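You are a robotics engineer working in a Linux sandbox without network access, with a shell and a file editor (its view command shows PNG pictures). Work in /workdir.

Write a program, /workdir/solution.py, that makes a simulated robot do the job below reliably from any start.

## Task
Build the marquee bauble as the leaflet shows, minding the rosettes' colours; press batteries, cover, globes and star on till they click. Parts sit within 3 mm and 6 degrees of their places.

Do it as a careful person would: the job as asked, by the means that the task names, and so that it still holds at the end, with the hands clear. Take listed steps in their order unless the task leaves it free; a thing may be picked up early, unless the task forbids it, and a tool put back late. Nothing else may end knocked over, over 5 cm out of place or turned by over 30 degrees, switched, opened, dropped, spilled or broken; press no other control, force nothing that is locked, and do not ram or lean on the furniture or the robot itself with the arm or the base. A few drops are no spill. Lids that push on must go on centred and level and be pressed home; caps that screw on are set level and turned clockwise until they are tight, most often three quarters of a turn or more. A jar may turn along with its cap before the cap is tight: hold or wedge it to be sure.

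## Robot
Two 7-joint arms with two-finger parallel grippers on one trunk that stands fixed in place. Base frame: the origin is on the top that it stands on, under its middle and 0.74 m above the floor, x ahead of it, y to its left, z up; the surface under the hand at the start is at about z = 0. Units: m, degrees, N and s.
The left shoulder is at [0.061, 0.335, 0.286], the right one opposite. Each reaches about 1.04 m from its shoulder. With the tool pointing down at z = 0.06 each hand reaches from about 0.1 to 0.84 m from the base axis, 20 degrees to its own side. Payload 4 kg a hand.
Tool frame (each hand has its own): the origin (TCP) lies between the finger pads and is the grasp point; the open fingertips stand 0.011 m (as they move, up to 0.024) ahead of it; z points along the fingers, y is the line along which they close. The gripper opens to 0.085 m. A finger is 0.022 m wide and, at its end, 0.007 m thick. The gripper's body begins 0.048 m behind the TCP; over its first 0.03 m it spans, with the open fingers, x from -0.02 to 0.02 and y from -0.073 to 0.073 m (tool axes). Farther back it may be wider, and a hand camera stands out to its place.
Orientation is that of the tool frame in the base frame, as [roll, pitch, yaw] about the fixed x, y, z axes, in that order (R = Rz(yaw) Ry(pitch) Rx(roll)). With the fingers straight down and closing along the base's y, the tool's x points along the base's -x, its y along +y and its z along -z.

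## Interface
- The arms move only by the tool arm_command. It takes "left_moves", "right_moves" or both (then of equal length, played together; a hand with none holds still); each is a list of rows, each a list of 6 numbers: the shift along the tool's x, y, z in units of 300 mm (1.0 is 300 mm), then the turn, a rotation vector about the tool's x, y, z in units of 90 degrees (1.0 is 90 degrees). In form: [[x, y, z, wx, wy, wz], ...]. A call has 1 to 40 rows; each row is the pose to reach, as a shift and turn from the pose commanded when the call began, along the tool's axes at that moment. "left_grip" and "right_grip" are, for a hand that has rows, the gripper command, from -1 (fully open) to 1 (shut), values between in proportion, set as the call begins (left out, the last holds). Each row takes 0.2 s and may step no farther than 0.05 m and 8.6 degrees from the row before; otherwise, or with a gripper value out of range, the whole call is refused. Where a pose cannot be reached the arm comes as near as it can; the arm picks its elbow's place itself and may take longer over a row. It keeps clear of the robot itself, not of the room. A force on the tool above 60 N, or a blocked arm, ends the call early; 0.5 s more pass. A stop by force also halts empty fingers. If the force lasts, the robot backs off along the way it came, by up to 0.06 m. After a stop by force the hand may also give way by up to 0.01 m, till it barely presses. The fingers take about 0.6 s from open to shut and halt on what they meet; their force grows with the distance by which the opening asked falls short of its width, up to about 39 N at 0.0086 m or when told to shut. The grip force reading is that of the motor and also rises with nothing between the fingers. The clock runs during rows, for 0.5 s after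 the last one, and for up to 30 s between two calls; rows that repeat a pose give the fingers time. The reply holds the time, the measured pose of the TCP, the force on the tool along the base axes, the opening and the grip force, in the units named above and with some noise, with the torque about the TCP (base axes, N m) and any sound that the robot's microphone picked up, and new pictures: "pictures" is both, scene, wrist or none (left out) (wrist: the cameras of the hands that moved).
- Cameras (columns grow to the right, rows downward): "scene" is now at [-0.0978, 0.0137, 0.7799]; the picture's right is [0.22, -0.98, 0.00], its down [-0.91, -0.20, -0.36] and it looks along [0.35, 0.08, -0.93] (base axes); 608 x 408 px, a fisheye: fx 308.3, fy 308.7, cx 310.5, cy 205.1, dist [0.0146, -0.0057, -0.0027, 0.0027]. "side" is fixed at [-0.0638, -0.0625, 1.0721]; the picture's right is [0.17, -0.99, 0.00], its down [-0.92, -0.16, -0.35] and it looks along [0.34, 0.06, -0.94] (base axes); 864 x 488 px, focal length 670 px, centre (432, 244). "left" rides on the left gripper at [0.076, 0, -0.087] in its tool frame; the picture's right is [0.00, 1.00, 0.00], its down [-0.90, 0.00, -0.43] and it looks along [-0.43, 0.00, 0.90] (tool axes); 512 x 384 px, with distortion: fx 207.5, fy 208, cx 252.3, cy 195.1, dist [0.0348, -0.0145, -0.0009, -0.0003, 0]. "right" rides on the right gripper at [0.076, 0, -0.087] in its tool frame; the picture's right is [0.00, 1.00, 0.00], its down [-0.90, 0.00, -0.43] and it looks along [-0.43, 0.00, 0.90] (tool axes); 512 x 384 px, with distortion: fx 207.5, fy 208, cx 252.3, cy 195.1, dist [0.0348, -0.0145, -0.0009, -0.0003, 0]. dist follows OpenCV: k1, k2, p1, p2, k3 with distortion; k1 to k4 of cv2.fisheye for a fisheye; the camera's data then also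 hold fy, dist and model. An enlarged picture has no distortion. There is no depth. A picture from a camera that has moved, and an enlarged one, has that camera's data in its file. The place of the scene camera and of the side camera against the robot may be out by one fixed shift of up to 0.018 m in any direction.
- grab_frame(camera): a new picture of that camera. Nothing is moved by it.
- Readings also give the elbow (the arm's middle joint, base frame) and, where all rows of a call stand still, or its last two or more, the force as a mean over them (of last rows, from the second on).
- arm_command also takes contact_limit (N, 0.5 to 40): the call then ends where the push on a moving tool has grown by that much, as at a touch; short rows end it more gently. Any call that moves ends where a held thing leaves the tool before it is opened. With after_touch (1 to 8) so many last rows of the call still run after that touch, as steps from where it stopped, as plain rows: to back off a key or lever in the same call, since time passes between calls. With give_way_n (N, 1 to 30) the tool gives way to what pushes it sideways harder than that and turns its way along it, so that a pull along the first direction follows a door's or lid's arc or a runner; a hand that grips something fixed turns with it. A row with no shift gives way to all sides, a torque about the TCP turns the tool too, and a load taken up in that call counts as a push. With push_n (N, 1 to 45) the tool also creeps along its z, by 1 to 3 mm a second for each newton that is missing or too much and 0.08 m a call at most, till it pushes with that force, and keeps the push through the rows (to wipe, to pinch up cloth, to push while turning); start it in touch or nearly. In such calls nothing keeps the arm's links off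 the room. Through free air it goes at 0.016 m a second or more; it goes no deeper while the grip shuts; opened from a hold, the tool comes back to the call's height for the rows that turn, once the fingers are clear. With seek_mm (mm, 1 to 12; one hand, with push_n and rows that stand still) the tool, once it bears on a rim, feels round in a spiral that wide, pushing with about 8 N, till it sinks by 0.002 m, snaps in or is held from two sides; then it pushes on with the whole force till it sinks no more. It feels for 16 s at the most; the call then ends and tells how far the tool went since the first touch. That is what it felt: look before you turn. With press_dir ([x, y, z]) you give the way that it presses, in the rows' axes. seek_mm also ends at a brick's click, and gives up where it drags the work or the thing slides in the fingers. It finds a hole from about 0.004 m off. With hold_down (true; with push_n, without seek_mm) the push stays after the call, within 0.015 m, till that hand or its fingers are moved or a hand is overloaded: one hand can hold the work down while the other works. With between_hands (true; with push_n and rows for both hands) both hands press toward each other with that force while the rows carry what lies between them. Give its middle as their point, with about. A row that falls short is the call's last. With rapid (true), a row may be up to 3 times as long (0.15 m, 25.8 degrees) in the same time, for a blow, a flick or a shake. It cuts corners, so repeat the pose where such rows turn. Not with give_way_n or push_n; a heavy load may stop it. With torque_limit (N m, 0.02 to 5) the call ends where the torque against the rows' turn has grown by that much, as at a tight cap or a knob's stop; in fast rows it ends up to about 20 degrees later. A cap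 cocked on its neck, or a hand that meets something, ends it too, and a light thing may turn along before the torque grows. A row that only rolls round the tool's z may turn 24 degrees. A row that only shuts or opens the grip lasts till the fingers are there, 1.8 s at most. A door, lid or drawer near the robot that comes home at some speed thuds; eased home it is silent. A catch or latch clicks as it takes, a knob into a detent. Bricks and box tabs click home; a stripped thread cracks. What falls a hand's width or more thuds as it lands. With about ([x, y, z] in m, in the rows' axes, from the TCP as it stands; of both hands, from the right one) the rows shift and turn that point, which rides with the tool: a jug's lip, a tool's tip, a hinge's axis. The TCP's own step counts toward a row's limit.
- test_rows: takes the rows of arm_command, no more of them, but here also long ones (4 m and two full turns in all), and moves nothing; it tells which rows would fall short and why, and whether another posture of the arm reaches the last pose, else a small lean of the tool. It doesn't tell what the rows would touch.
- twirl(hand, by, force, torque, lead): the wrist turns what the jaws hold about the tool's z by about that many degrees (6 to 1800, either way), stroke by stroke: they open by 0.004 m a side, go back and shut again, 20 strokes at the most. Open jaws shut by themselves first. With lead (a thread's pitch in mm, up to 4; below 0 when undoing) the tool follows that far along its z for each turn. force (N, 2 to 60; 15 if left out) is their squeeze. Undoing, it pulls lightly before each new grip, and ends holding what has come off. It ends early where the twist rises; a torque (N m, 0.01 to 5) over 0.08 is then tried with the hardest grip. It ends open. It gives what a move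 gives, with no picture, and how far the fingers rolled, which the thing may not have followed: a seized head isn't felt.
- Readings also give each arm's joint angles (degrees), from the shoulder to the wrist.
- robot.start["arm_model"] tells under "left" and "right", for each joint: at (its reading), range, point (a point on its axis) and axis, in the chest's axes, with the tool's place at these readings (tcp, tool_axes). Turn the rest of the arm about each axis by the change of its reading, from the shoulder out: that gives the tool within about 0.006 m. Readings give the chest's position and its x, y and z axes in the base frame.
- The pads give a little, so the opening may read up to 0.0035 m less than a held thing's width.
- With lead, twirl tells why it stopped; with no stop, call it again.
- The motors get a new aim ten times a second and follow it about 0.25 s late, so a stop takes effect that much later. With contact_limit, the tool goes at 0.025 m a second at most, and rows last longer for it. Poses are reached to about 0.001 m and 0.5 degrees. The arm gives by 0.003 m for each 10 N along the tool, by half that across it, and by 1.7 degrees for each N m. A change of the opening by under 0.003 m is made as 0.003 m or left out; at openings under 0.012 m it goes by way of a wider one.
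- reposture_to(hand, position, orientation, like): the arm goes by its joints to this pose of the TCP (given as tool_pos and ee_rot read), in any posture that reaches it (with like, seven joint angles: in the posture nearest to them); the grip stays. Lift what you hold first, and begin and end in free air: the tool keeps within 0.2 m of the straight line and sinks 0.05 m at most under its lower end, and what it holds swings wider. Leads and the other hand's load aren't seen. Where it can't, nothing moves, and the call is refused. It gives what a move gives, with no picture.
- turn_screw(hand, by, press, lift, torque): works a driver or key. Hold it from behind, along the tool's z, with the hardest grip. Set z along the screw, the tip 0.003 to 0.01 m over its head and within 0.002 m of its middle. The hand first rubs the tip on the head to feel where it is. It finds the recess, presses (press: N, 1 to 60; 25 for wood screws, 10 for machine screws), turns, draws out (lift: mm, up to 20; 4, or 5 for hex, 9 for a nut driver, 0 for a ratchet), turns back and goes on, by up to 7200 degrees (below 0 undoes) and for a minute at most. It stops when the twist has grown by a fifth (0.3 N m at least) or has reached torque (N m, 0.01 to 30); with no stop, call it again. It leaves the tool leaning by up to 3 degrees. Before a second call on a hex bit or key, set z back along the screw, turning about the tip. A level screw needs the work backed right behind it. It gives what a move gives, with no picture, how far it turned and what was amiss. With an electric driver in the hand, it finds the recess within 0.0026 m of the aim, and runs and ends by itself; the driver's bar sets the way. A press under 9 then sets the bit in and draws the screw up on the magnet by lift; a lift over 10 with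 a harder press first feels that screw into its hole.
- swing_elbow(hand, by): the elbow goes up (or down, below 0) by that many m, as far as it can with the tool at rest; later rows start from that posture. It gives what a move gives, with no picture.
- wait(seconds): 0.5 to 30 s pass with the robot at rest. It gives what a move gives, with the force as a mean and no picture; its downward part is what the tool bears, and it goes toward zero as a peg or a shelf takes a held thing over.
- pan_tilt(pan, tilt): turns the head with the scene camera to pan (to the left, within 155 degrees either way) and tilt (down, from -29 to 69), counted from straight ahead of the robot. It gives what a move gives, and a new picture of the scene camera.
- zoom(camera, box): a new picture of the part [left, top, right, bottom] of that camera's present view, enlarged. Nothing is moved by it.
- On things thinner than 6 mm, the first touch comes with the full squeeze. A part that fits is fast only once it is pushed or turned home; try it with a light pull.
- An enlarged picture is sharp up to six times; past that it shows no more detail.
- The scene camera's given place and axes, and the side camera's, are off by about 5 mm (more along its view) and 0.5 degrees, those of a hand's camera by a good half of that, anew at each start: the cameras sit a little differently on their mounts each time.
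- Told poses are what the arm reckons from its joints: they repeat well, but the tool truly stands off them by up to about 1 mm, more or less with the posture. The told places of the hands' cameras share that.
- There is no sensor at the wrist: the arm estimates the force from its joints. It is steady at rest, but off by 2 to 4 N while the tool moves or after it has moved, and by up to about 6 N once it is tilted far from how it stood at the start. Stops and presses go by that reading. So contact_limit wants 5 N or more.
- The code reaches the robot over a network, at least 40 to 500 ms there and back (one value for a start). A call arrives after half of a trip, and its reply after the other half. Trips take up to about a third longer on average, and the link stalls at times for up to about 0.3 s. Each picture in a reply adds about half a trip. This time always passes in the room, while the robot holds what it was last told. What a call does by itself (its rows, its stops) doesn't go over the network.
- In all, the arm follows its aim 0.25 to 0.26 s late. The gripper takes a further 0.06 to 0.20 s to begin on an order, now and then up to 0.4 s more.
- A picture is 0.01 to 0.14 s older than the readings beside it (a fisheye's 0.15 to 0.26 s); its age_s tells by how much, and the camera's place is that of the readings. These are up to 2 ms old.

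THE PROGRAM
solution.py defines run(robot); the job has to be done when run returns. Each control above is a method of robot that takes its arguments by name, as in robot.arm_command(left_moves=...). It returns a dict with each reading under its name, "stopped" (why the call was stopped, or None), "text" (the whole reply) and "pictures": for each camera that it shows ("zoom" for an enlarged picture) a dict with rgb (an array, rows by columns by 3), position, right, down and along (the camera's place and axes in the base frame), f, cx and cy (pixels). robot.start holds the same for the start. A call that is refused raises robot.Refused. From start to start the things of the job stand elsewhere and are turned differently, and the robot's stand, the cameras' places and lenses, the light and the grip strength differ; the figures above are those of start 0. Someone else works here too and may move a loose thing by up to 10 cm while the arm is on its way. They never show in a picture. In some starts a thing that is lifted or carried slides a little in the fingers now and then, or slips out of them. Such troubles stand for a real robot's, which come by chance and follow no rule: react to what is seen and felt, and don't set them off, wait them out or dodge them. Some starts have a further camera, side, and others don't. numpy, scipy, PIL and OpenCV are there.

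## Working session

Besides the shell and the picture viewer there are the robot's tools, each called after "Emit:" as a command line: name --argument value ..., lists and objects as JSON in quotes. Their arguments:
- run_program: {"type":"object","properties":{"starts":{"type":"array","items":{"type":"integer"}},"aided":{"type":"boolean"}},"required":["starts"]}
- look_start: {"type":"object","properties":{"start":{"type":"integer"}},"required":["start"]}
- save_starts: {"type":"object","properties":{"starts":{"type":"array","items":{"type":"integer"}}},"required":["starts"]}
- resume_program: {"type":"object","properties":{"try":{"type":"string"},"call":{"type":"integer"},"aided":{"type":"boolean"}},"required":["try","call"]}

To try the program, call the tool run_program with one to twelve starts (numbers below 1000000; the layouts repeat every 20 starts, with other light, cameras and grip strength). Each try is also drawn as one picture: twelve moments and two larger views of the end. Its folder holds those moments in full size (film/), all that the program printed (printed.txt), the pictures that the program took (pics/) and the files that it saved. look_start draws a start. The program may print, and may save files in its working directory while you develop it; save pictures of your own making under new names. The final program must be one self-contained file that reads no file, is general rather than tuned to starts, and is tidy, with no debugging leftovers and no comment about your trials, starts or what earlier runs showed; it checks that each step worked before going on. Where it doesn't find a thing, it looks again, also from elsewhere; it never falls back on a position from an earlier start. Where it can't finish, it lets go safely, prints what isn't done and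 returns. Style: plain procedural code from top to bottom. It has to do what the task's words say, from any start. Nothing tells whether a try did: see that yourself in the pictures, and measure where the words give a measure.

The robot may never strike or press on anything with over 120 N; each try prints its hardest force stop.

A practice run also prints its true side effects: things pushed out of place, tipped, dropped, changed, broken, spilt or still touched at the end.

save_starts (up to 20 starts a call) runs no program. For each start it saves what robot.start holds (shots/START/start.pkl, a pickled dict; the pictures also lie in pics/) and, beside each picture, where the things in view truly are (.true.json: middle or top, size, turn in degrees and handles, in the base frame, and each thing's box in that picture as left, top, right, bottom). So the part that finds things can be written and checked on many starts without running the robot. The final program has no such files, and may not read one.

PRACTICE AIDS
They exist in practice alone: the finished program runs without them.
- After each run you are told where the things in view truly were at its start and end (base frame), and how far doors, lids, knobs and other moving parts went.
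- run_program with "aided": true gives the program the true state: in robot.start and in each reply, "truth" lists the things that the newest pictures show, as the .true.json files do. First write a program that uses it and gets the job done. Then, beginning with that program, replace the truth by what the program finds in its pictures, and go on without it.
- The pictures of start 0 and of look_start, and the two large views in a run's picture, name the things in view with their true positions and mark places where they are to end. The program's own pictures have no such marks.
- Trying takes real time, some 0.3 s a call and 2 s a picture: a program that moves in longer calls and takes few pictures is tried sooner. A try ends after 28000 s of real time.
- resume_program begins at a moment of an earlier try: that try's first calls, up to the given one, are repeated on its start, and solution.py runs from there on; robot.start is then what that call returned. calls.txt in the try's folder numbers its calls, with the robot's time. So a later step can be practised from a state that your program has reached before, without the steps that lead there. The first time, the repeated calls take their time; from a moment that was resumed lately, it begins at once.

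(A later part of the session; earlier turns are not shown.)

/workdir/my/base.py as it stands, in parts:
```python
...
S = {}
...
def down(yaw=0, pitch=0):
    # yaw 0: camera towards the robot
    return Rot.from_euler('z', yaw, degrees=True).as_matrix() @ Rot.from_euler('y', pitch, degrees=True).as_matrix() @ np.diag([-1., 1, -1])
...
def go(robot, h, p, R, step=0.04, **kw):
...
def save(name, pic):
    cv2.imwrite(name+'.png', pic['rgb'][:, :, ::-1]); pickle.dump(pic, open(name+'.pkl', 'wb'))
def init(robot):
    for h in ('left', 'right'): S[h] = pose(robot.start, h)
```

View /workdir/runs/002_start0/film.png

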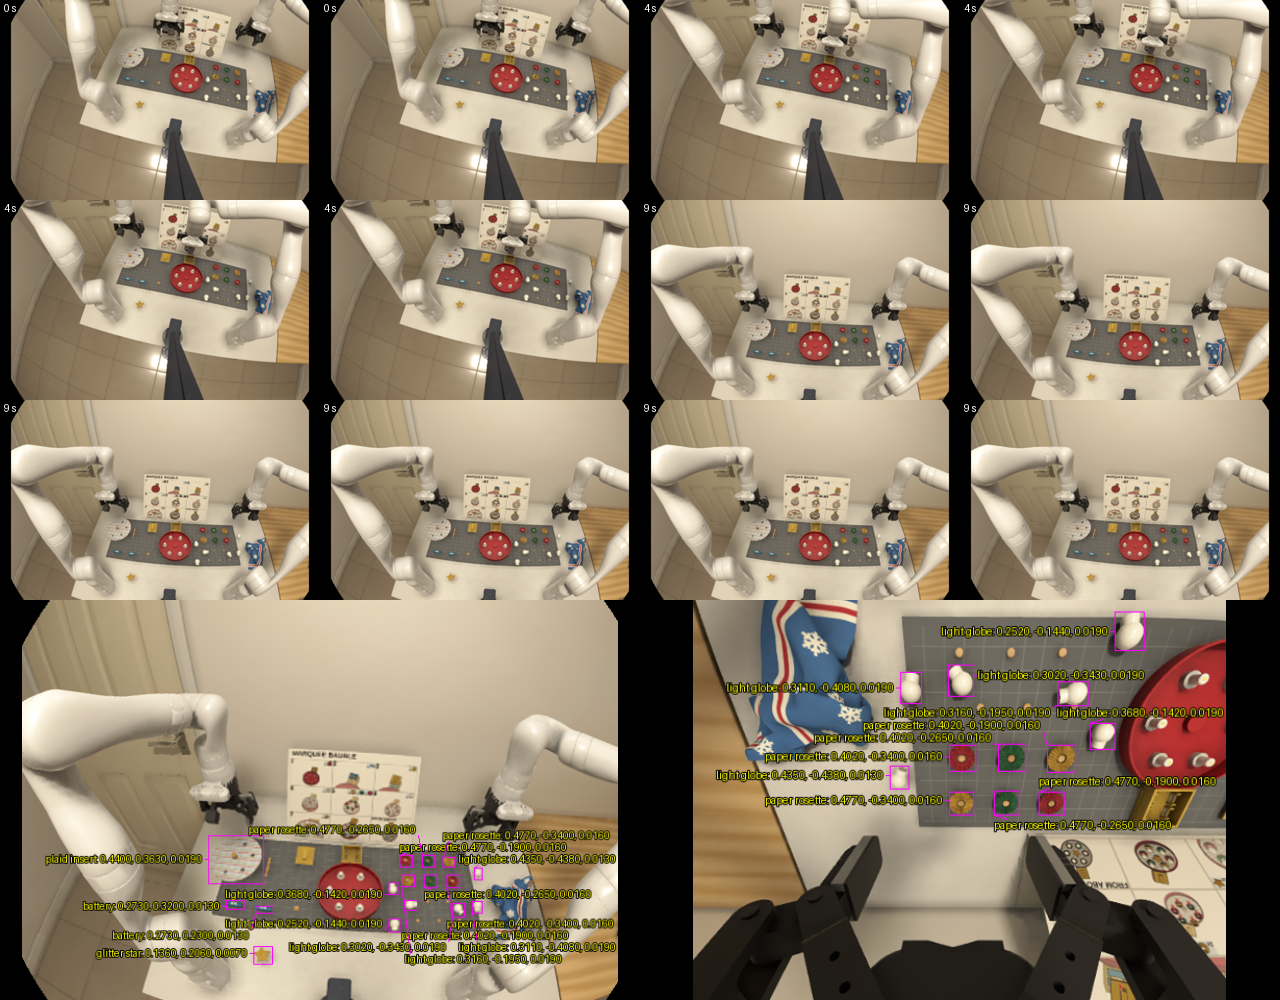

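View /workdir/runs/002_start0/b_z.png

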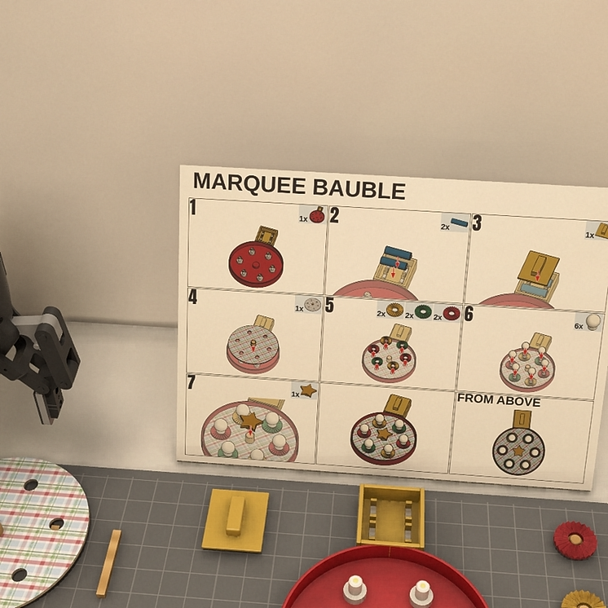

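View /workdir/runs/002_start0/a_right.png

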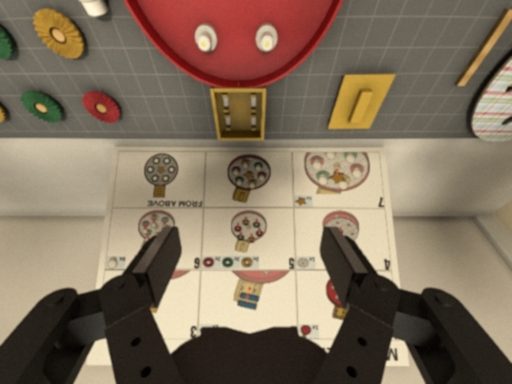

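```bash
cd /workdir; cat >> my/base.py <<'E'
def zoom_at(robot, h, P, width, name=None, cam=None):
    """zoom on a world point; width in px of the plain picture"""
    p, R = S[h]
    c = p + R @ [0.076, 0, -0.087]
    v = R.T @ (np.array(P) - c)
    z = v @ [-0.43, 0, 0.903]; u = 252.3 + 207.5*v[1]/z; w = 195.1 + 208*(v @ [-0.903, 0, -0.43])/z
    box = [u-width/2, w-width*3/8, u+width/2, w+width*3/8]
    box = [int(round(b)) for b in np.clip(box, 0, [512,384,512,384])]
    r = robot.zoom(camera=h, box=box)
    if name: save(name, r['pictures']['zoom'])
    return r['pictures']['zoom']
def look(robot, h, P, dist, yaw=0, pitch=25.4, **kw):
    """put camera at dist from P, looking at it; pitch 25.4 = straight down"""
    R = down(yaw, pitch)
    a = R @ [-0.43, 0, 0.903]
    c = np.array(P) - a*dist
    return go(robot, h, c - R @ [0.076, 0, -0.087], R, **kw)
E
cat my/base.py > solution.py; cat >> solution.py <<'E'
def run(robot):
    init(robot)
    go(robot,'left',[0.40,0.30,0.25],down())
    r=go(robot,'right',[0.42,-0.0,0.26],down(0,-38),pictures='wrist')
    save('a_right',r['pictures']['right'])
    # panels
    for i,(x,z) in enumerate([(0.675,0.14),(0.625,0.085),(0.575,0.035)]):
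        for j,y in enumerate([0.12,0.0,-0.12]):
            zoom_at(robot,'right',[x,y,z],110,f'p{i}{j}')
    look(robot,'right',[0.48,0,0.02],0.2); zoom_at(robot,'right',[0.48,0,0.02],100,'box_top')
    zoom_at(robot,'right',[0.40,0,0.02],100,'tray_top')
    zoom_at(robot,'right',[0.48,0.13,0.02],100,'cover_obl')
    look(robot,'right',[0.48,0,0.02],0.2,0,-15); zoom_at(robot,'right',[0.48,0,0.02],100,'box_obl')
    zoom_at(robot,'right',[0.40,0,0.02],100,'tray_obl')
    look(robot,'right',[0.40,-0.19,0.02],0.2,0,-15); zoom_at(robot,'right',[0.40,-0.19,0.02],85,'ros_obl')
    zoom_at(robot,'right',[0.368,-0.142,0.02],85,'globe_obl')
    zoom_at(robot,'right',[0.316,-0.195,0.02],85,'globe_obl2')
    look(robot,'right',[0.40,-0.19,0.02],0.2); zoom_at(robot,'right',[0.40,-0.19,0.02],85,'ros_top')
    zoom_at(robot,'right',[0.368,-0.142,0.02],85,'globe_top')
    zoom_at(robot,'right',[0.316,-0.195,0.02],85,'globe_top2')
    go(robot,'right',[0.40,-0.35,0.25],down())
    look(robot,'left',[0.44,0.363,0.02],0.22); zoom_at(robot,'left',[0.44,0.363,0.02],220,'ins_top')
    look(robot,'left',[0.44,0.363,0.02],0.22,0,-15); zoom_at(robot,'left',[0.44,0.363,0.02],200,'ins_obl')
    zoom_at(robot,'left',[0.44,0.363,0.02],85,'ins_obl2')
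    look(robot,'left',[0.273,0.23,0.02],0.2); zoom_at(robot,'left',[0.273,0.23,0.013],85,'bat_top')
    zoom_at(robot,'left',[0.273,0.32,0.013],85,'bat_top2')
    zoom_at(robot,'left',[0.136,0.206,0.007],85,'star_obl')
    look(robot,'left',[0.273,0.23,0.02],0.2,0,-15); zoom_at(robot,'left',[0.273,0.23,0.013],85,'bat_obl')
    zoom_at(robot,'left',[0.136,0.206,0.007],100,'star_top')
    zoom_at(robot,'left',[0.28,0.13,0.007],85,'starrest')
E
```

```text
(no output)
```

Emit:
run_program --starts '[0]'

```text
start 0: the program ran to its end; ended at 33 s after 40 calls; force stops 0; side effects: none; picture: runs/003_start0/film.png
truly, at the start (base frame, m): plaid insert middle [0.44, 0.363, 0.019], turned -140.0 degrees; paper rosette middle [0.477, -0.19, 0.016], turned -90.0 degrees; paper rosette middle [0.402, -0.265, 0.016], turned -90.0 degrees; paper rosette middle [0.477, -0.34, 0.016], turned -90.0 degrees; paper rosette middle [0.402, -0.34, 0.016], turned -90.0 degrees; paper rosette middle [0.477, -0.265, 0.016], turned -90.0 degrees; paper rosette middle [0.402, -0.19, 0.016], turned -90.0 degrees; light globe middle [0.368, -0.142, 0.019], turned 1.0 degrees; light globe middle [0.435, -0.438, 0.013], turned -112.0 degrees; light globe middle [0.252, -0.144, 0.019], turned -176.0 degrees; light globe middle [0.311, -0.408, 0.019], turned 171.0 degrees; light globe middle [0.302, -0.343, 0.019], turned -144.0 degrees; light globe middle [0.316, -0.195, 0.019], turned -78.0 degrees; glitter star middle [0.136, 0.206, 0.007], turned -148.0 degrees; battery middle [0.273, 0.32, 0.013], turned -90.0 degrees; battery middle [0.273, 0.23, 0.013], turned -90.0 degrees
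truly, at the end (base frame, m): plaid insert middle [0.44, 0.363, 0.019], turned -140.0 degrees; paper rosette middle [0.477, -0.19, 0.016], turned -90.0 degrees; paper rosette middle [0.402, -0.265, 0.016], turned -90.0 degrees; paper rosette middle [0.477, -0.34, 0.016], turned -90.0 degrees; paper rosette middle [0.402, -0.34, 0.016], turned -90.0 degrees; paper rosette middle [0.477, -0.265, 0.016], turned -90.0 degrees; paper rosette middle [0.402, -0.19, 0.016], turned -90.0 degrees; light globe middle [0.368, -0.142, 0.019], turned 1.0 degrees; light globe middle [0.435, -0.438, 0.013], turned -112.0 degrees; light globe middle [0.252, -0.144, 0.019], turned -176.0 degrees; light globe middle [0.311, -0.408, 0.019], turned 171.0 degrees; light globe middle [0.302, -0.343, 0.019], turned -144.0 degrees; light globe middle [0.316, -0.195, 0.019], turned -78.0 degrees; glitter star middle [0.136, 0.206, 0.007], turned -148.0 degrees; battery middle [0.273, 0.32, 0.013], turned -90.0 degrees; battery middle [0.273, 0.23, 0.013], turned -90.0 degrees
left [0.4  0.3  0.25] -> [0.3997 0.3004 0.2507] [-179.8, 0.1, -180.0] F [-0.4, -1.1, -1.0] open 0.0852 0.1 None t 1.6
right [ 0.42 -0.    0.26] -> [ 4.194e-01 -1.000e-04  2.600e-01] [180.0, 37.9, 179.8] F [-0.5, -1.8, -0.2] open 0.0852 0.2 None t 3.8
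right [0.5111 0.     0.1088] -> [ 5.107e-01 -3.000e-04  1.085e-01] [179.9, -25.7, -179.8] F [-0.2, -0.9, -0.2] open 0.0852 0.0 None t 9.4
right [0.4461 0.     0.1078] -> [ 4.458e-01 -1.000e-04  1.080e-01] [179.9, 15.1, 179.8] F [-0.7, 0.8, 0.8] open 0.0852 0.0 None t 12.3
right [ 0.3661 -0.19    0.1078] -> [ 0.3655 -0.1899  0.1078] [179.8, 15.0, 179.8] F [-0.2, -0.5, -0.1] open 0.0852 0.0 None t 15.1
right [ 0.4311 -0.19    0.1088] -> [ 0.4303 -0.19    0.109 ] [179.7, -25.5, 179.9] F [0.8, -0.2, 0.1] open 0.0852 0.0 None t 18.1
right [ 0.4  -0.35  0.25] -> [ 0.399  -0.3508  0.2504] [179.8, 0.2, -180.0] F [1.1, -1.1, 0.7] open 0.0852 0.1 None t 21.2
left [0.4711 0.363  0.1288] -> [0.471  0.3631 0.1301] [-179.7, -25.4, 179.9] F [1.1, -0.2, -0.8] open 0.0852 0.1 None t 23.4
left [0.3931 0.363  0.123 ] -> [0.394  0.3625 0.1227] [179.9, 14.8, 179.9] F [0.0, 0.4, -0.2] open 0.0852 0.0 None t 26.6
left [0.3041 0.23   0.1088] -> [0.3039 0.2293 0.108 ] [179.8, -25.5, -179.9] F [2.2, 0.4, 0.8] open 0.0852 0.0 None t 29.2
left [0.2391 0.23   0.1078] -> [0.2555 0.2298 0.1083] [-179.9, 4.9, -180.0] F [1.0, 0.9, -0.1] open 0.0852 0.0 None t 32.2
```

```bash
cd /workdir; cat > my/tile.py <<'E'
import cv2, numpy as np, sys
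out=sys.argv[1]; n=int(sys.argv[2]); fs=sys.argv[3:]
rot = False
ims=[]
for f in fs:
    if f=='rot': rot=True; continue
    im=cv2.imread(f)
    if rot: im=im[::-1,::-1].copy()
    cv2.putText(im,f.split('/')[-1][:-4],(5,15),0,0.5,(0,0,255),1)
    ims.append(im)
h=max(i.shape[0] for i in ims); w=max(i.shape[1] for i in ims)
ims=[np.pad(i,((0,h-i.shape[0]),(0,w-i.shape[1]),(0,0))) for i in ims]
while len(ims)%n: ims.append(ims[0]*0)
cv2.imwrite(out,np.vstack([np.hstack(ims[i:i+n]) for i in range(0,len(ims),n)]))
E
cd runs/003_start0; python3 ../../my/tile.py ../../my/t1.png 3 rot p00.png p01.png p02.png p10.png p11.png p12.png p20.png p21.png p22.png;  python3 ../../my/tile.py ../../my/t2.png 3 rot box_top.png box_obl.png cover_obl.png tray_top.png tray_obl.png ros_top.png ros_obl.png globe_top.png globe_top2.png; python3 ../../my/tile.py ../../my/t3.png 3 rot globe_obl.png globe_obl2.png ins_top.png ins_obl.png ins_obl2.png bat_top.png bat_top2.png bat_obl.png star_obl.png star_top.png starrest.png
```

```text
(no output)
```

View /workdir/my/t1.png

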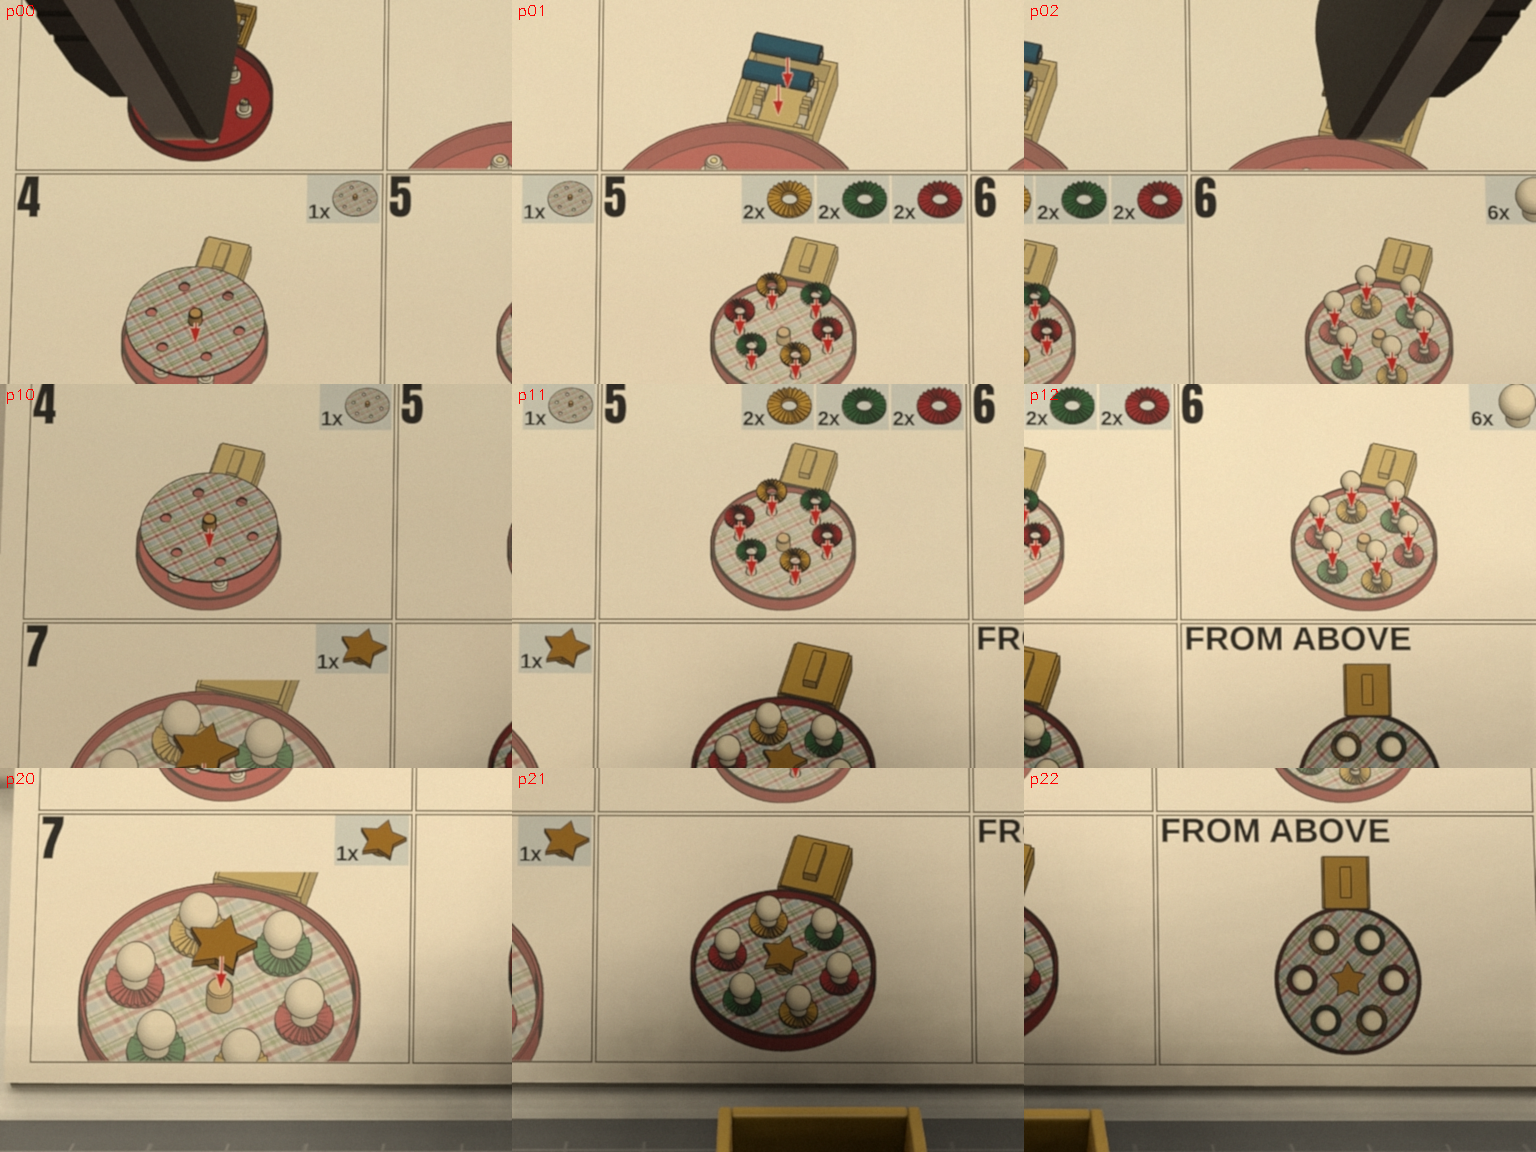

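View /workdir/my/t2.png

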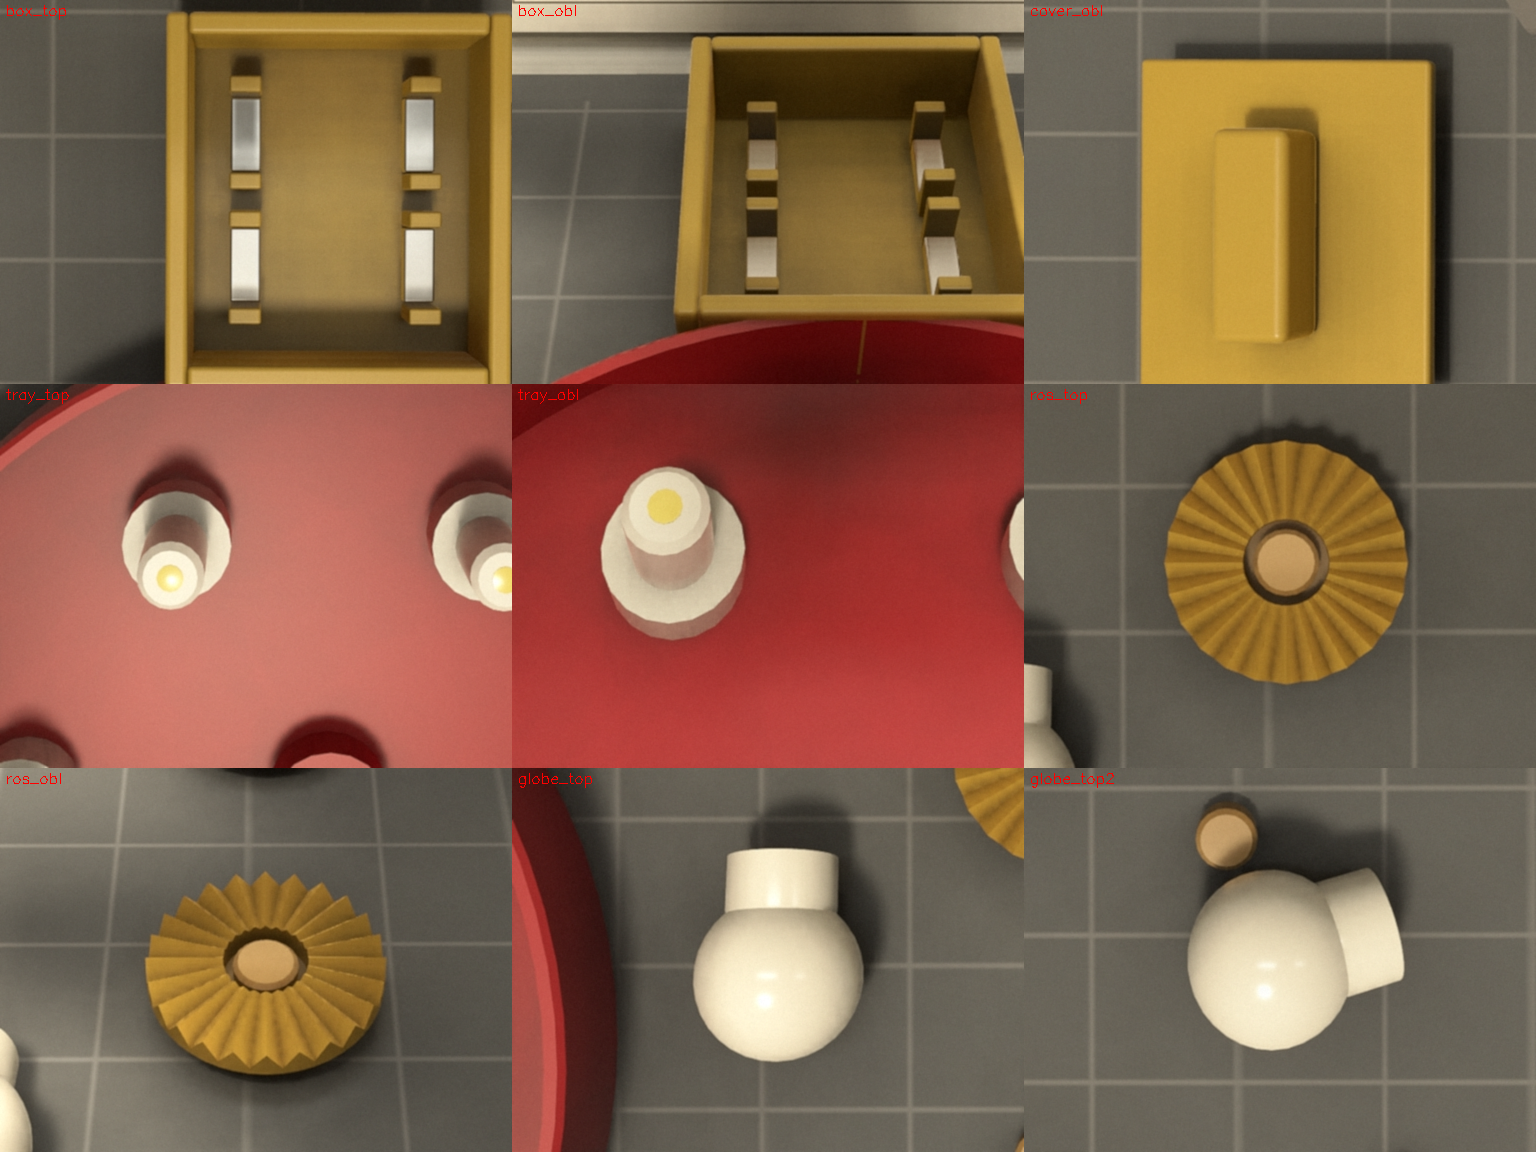

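View /workdir/my/t3.png

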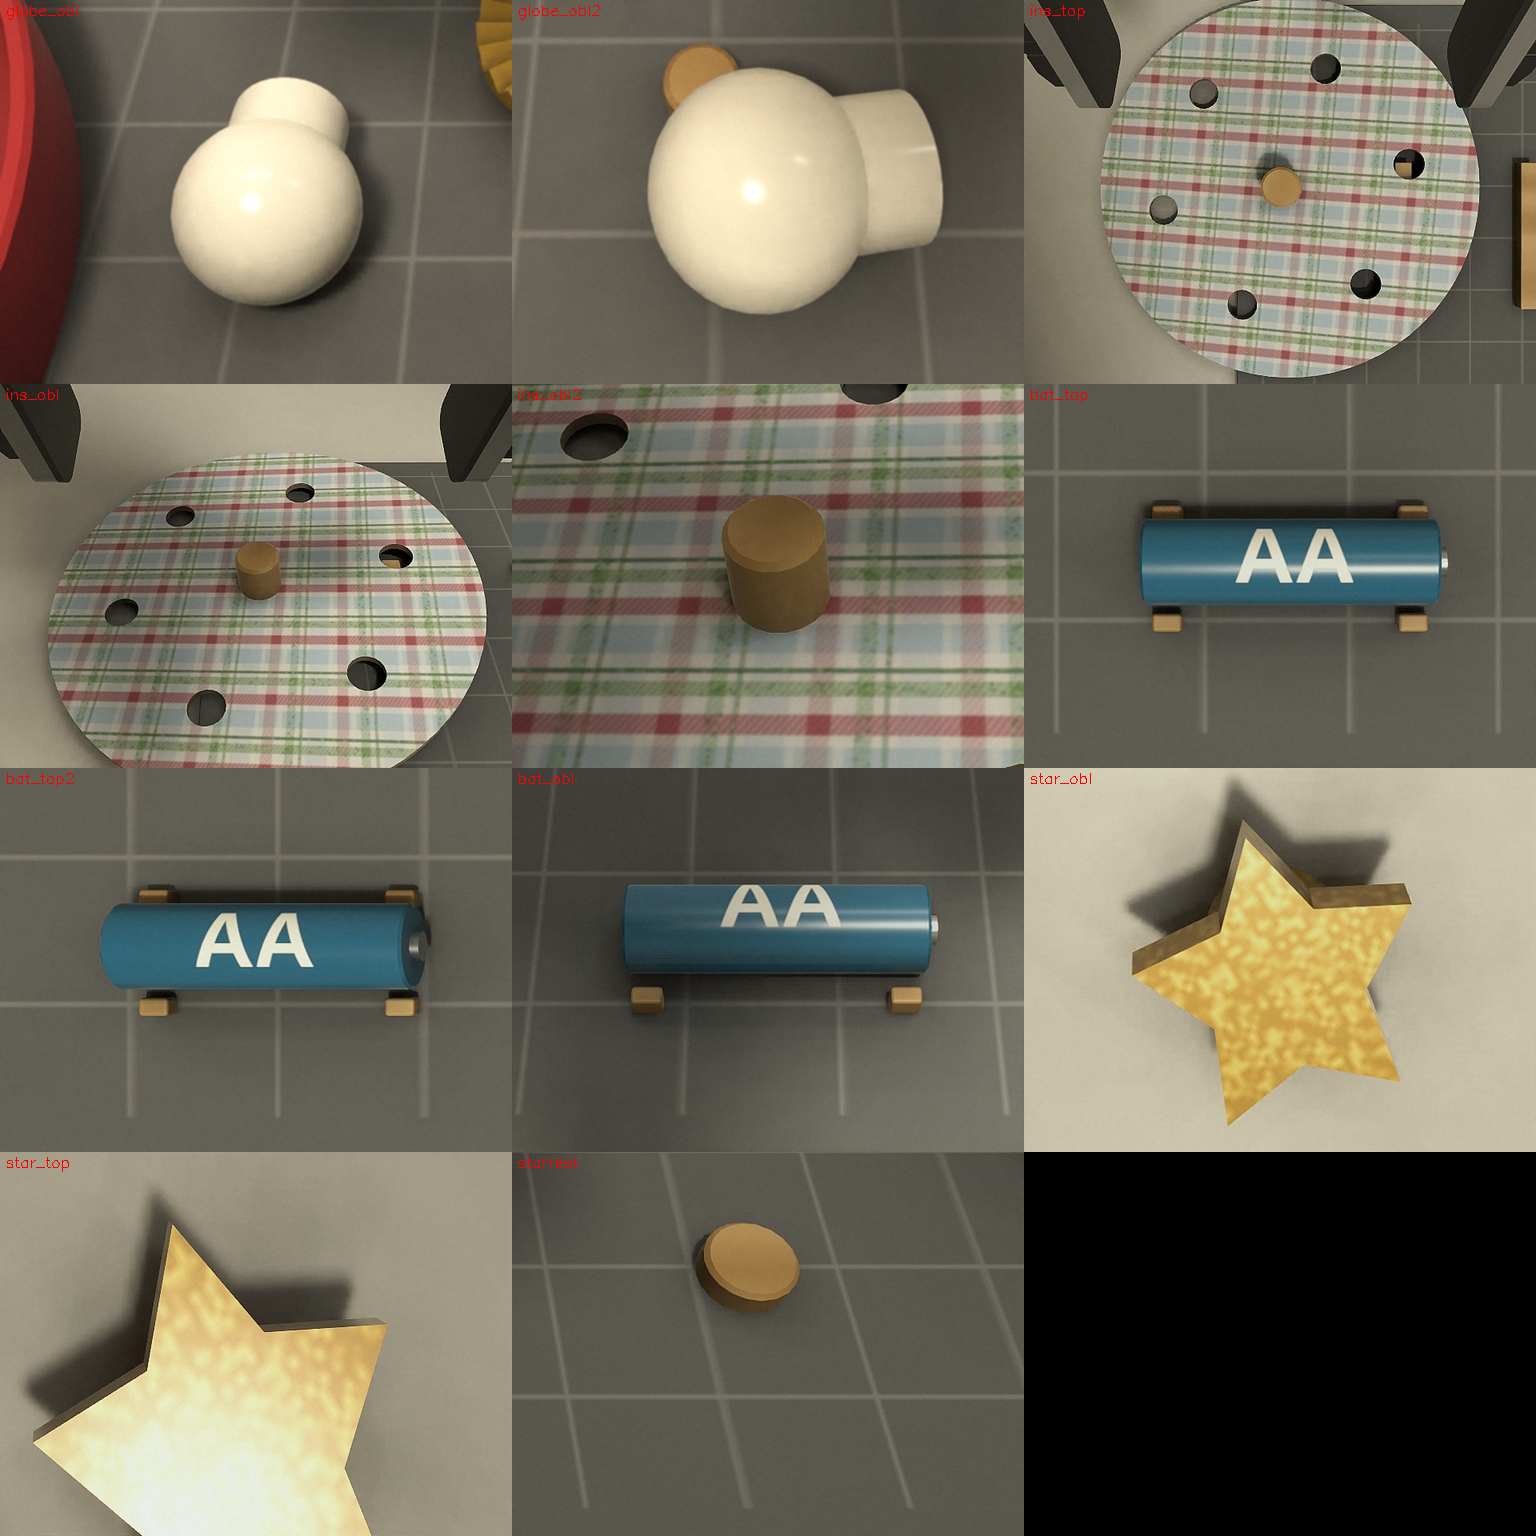

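```bash
cd /workdir; cat my/base.py > solution.py; cat >> solution.py <<'E'
def settle(robot,h,**kw):
    return robot.arm_command(**{h+'_moves':[[0]*6]*2},**kw)
def run(robot):
    init(robot)
    go(robot,'left',[0.40,0.35,0.25],down())
    r=robot.test_rows(right_moves=[[0,0,0,0,0,1.0],[0,0,0,0,0,2.0],[0,0,0,0,0,3.0]]); print(r)
    r=robot.test_rows(right_moves=[[0,0,0,0,0,-1.0],[0,0,0,0,0,-2.0],[3,0,0,0,0,0]]); print(r)
    T=[0.36,0,0.03]
    for h,views in (('right',[(0,0,.24),(0,25,.22),(-50,0,.22),(-100,10,.22),(-150,0,.22),(-100,-15,.22)]),('left',[(0,0,.24),(0,25,.22),(-50,0,.22),(-100,10,.22),(-150,0,.22),(-100,-15,.22)])):
        for i,(yaw,pitch,d) in enumerate(views):
            r=look(robot,h,T,d,yaw,pitch); r=settle(robot,h); print(r[h+'_joint angles'],r[h+'_tool_pos'],r[h+'_elbow'])
            zoom_at(robot,h,T,220,f'cal_{h}{i}')
        if h=='right':
            go(robot,h,[0.40,-0.35,0.25],down(-90))
    # gripper shape
    go(robot,'left',[0.36,0.10,0.2],down(-90))
    go(robot,'right',[0.36,-0.15,0.2],down(90,-60)) if False else None
    r=robot.pan_tilt(pan=10,tilt=50)
    for g in (-1,0,0.35,0.65,1):
        r=robot.arm_command(left_moves=[[0]*6]*4,left_grip=g,pictures='wrist'); print(g,r['left_opening'],r['left_grasp_force'])
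        save(f'grip{g}',r['pictures']['left'])
        zoom_at(robot,'left',S['left'][0],230,f'gripz{g}')
E
```

```text
(no output)
```

Emit:
run_program --starts '[0]'

```text
start 0: the program ran to its end; ended at 64 s after 52 calls; force stops 0; side effects: none; picture: runs/004_start0/film.png
truly, at the start (base frame, m): plaid insert middle [0.44, 0.363, 0.019], turned -140.0 degrees; paper rosette middle [0.477, -0.19, 0.016], turned -90.0 degrees; paper rosette middle [0.402, -0.265, 0.016], turned -90.0 degrees; paper rosette middle [0.477, -0.34, 0.016], turned -90.0 degrees; paper rosette middle [0.402, -0.34, 0.016], turned -90.0 degrees; paper rosette middle [0.477, -0.265, 0.016], turned -90.0 degrees; paper rosette middle [0.402, -0.19, 0.016], turned -90.0 degrees; light globe middle [0.368, -0.142, 0.019], turned 1.0 degrees; light globe middle [0.435, -0.438, 0.013], turned -112.0 degrees; light globe middle [0.252, -0.144, 0.019], turned -176.0 degrees; light globe middle [0.311, -0.408, 0.019], turned 171.0 degrees; light globe middle [0.302, -0.343, 0.019], turned -144.0 degrees; light globe middle [0.316, -0.195, 0.019], turned -78.0 degrees; glitter star middle [0.136, 0.206, 0.007], turned -148.0 degrees; battery middle [0.273, 0.32, 0.013], turned -90.0 degrees; battery middle [0.273, 0.23, 0.013], turned -90.0 degrees
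truly, at the end (base frame, m): plaid insert middle [0.44, 0.363, 0.019], turned -140.0 degrees; paper rosette middle [0.477, -0.19, 0.016], turned -90.0 degrees; paper rosette middle [0.402, -0.265, 0.016], turned -90.0 degrees; paper rosette middle [0.477, -0.34, 0.016], turned -90.0 degrees; paper rosette middle [0.402, -0.34, 0.016], turned -90.0 degrees; paper rosette middle [0.477, -0.265, 0.016], turned -90.0 degrees; paper rosette middle [0.402, -0.19, 0.016], turned -90.0 degrees; light globe middle [0.368, -0.142, 0.019], turned 1.0 degrees; light globe middle [0.435, -0.438, 0.013], turned -112.0 degrees; light globe middle [0.252, -0.144, 0.019], turned -176.0 degrees; light globe middle [0.311, -0.408, 0.019], turned 171.0 degrees; light globe middle [0.302, -0.343, 0.019], turned -144.0 degrees; light globe middle [0.316, -0.195, 0.019], turned -78.0 degrees; glitter star middle [0.136, 0.206, 0.007], turned -148.0 degrees; battery middle [0.273, 0.32, 0.013], turned -90.0 degrees; battery middle [0.273, 0.23, 0.013], turned -90.0 degrees
[0.348  0.0142 0.1417] -> [0.3482 0.0143 0.1418] [179.7, -0.1, 130.1] F [0.8, -1.9, 1.0] open 0.0852 0.1 None t 11.7
[20.0, 38.2, -46.9, 99.2, 32.6, 56.8, 50.8] [0.3482, 0.0144, 0.1418] [0.3041, -0.2489, 0.619]
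right [ 0.3598 -0.0011  0.1432] -> [ 0.3598 -0.0012  0.1426] [-180.0, -10.2, 79.7] F [1.0, -0.5, -0.4] open 0.0852 0.1 None t 15.3
[17.1, 30.0, -37.0, 108.8, 19.7, 39.1, 16.4] [0.3599, -0.0012, 0.1426] [0.2601, -0.276, 0.652]
right [0.3761 0.0093 0.1417] -> [0.3765 0.0092 0.1413] [179.9, 0.1, 30.0] F [0.5, -0.7, 1.4] open 0.0852 0.0 None t 18.9
[33.7, 33.0, -20.0, 96.7, 13.7, 52.8, -28.9] [0.3764, 0.0095, 0.1414] [0.2519, -0.209, 0.64]
right [0.3681 0.0462 0.133 ] -> [0.3676 0.0463 0.1333] [-180.0, 15.0, 80.3] F [-0.2, -1.7, 1.1] open 0.0852 0.0 None t 22.6
[39.7, 46.5, -28.2, 77.0, 25.3, 76.9, 8.1] [0.3679, 0.0461, 0.1336] [0.2969, -0.1408, 0.5781]
right [ 0.4  -0.35  0.25] -> [ 0.3999 -0.3492  0.2495] [-180.0, 0.0, 89.8] F [0.0, -0.6, 0.0] open 0.0852 0.1 None t 27.7
left [0.3328 0.     0.1597] -> [0.333  0.     0.1594] [180.0, 0.0, 180.0] F [0.2, 0.3, 0.0] open 0.0852 0.3 None t 31.2
[24.0, 31.3, -38.6, 101.8, 23.2, 55.1, 108.0] [0.3328, -0.0, 0.1603] [0.2589, 0.249, 0.6481]
left [0.3903 0.     0.1391] -> [ 3.898e-01 -2.000e-04  1.392e-01] [-179.9, -25.2, 179.8] F [0.8, -0.5, 0.1] open 0.0852 0.0 None t 34.9
[15.0, 52.3, -41.6, 75.0, 13.5, 79.6, 127.0] [0.3898, -0.0001, 0.1393] [0.381, 0.251, 0.5459]
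left [0.348  0.0142 0.1417] -> [0.3479 0.0147 0.1425] [179.8, -0.1, 130.0] F [1.2, 0.3, -0.5] open 0.0852 0.0 None t 38.4
[14.1, 38.0, -51.9, 103.0, 35.4, 57.0, 149.4] [0.3477, 0.0144, 0.1424] [0.3091, 0.2759, 0.6209]
left [ 0.3598 -0.0011  0.1432] -> [ 0.3597 -0.0012  0.1437] [-179.9, -10.0, 79.8] F [-0.1, 1.6, -0.3] open 0.0852 0.0 None t 42.0
[14.2, 65.8, -86.6, 92.1, 65.1, 96.3, 175.4] [0.3598, -0.0011, 0.1434] [0.4318, 0.2479, 0.4641]
left [0.3761 0.0093 0.1417] -> [0.3623 0.0005 0.1426] [-179.4, -8.1, 71.8] F [-0.6, 0.2, -0.5] open 0.0852 0.0 None t 44.8
[15.8, 83.4, -109.8, 94.0, 80.2, 117.3, 175.2] [0.3622, 0.0006, 0.1427] [0.4651, 0.2301, 0.3401]
left [0.3681 0.0462 0.133 ] -> [0.3317 0.0238 0.1368] [173.8, 9.4, 120.2] F [0.7, 0.2, 0.3] open 0.0852 0.0 None t 48.3
[4.8, 71.0, -101.4, 116.9, 79.0, 92.5, 116.0] [0.3316, 0.0239, 0.1365] [0.4561, 0.3099, 0.429]
left [0.36 0.1  0.2 ] -> [0.2871 0.0489 0.2065] [173.0, -4.5, 131.8] F [1.1, -0.5, -1.0] open 0.0852 0.1 None t 51.2
-1 0.0852 0.1
0 0.0423 0.0
0.35 0.0273 0.0
0.65 0.0153 0.2
1 0.0 28.9
```

```bash
cd /workdir; head -12 runs/004_start0/printed.txt | cut -c1-1200; cd runs/004_start0; python3 ../../my/tile.py ../../my/t1.png 3 cal_right[0-5].png gripz-1.png gripz0.35.png gripz1.png
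```

```text
left [0.4  0.35 0.25] -> [0.3998 0.3497 0.2505] [-179.9, 0.0, 180.0] F [0.7, -0.4, 0.3] open 0.0852 0.0 None t 2.1
{'stopped': None, 'text': 'every row is in reach', 'every row is in reach': '', 'pictures': {}}
{'stopped': None, 'text': 'right hand would fall short: row 1, 2, 3 (row 1: joint 6, 7 at its end (1 is at the shoulder); short by 0.002 m and 22.0 degrees; another posture of the arm reaches the last pose)', 'right hand would fall short': 'row 1, 2, 3 (row 1: joint 6, 7 at its end (1 is at the shoulder); short by 0.002 m and 22.0 degrees; another posture of the arm reaches the last pose)', 'pictures': {}}
right [0.3328 0.     0.1597] -> [0.332  0.     0.1596] [-179.9, 0.0, 179.9] F [-0.1, 0.0, 2.0] open 0.0852 0.1 None t 5.2
[11.6, 41.5, -63.0, 101.4, 41.2, 63.7, 91.4] [0.333, 0.0, 0.1597] [0.3309, -0.283, 0.6051]
right [0.3903 0.     0.1391] -> [0.39   0.0005 0.1391] [179.9, -25.4, -179.7] F [-1.0, -0.4, 0.2] open 0.0852 0.0 None t 8.2
[7.6, 61.8, -64.4, 74.5, 31.2, 85.3, 113.0] [0.39, 0.0002, 0.1388] [0.426, -0.2909, 0.489]
right [0.348  0.0142 0.1417] -> [0.3482 0.0143 0.1418] [179.7, -0.1, 130.1] F [0.8, -1.9, 1.0] open 0.0852 0.1 None t 11.7
[20.0, 38.2, -46.9, 99.2, 32.6, 56.8, 50.8] [0.3482, 0.0144, 0.1418] [0.3041, -0.2489, 0.619]
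right [ 0.3598 -0.0011  0.1432] -> [ 0.3598 -0.0012  0.1426] [-180.0, -10.2, 79.7] F [1.0, -0.5, -0.4] open 0.0852 0.1 None t 15.3
[17.1, 30.0, -37.0, 108.8, 19.7, 39.1, 16.4] [0.3599, -0.0012, 0.1426] [0.2601, -0.276, 0.652]
right [0.3761 0.0093 0.1417] -> [0.3765 0.0092 0.1413] [179.9, 0.1, 30.0] F [0.5, -0.7, 1.4] open 0.0852 0.0 None t 18.9
```

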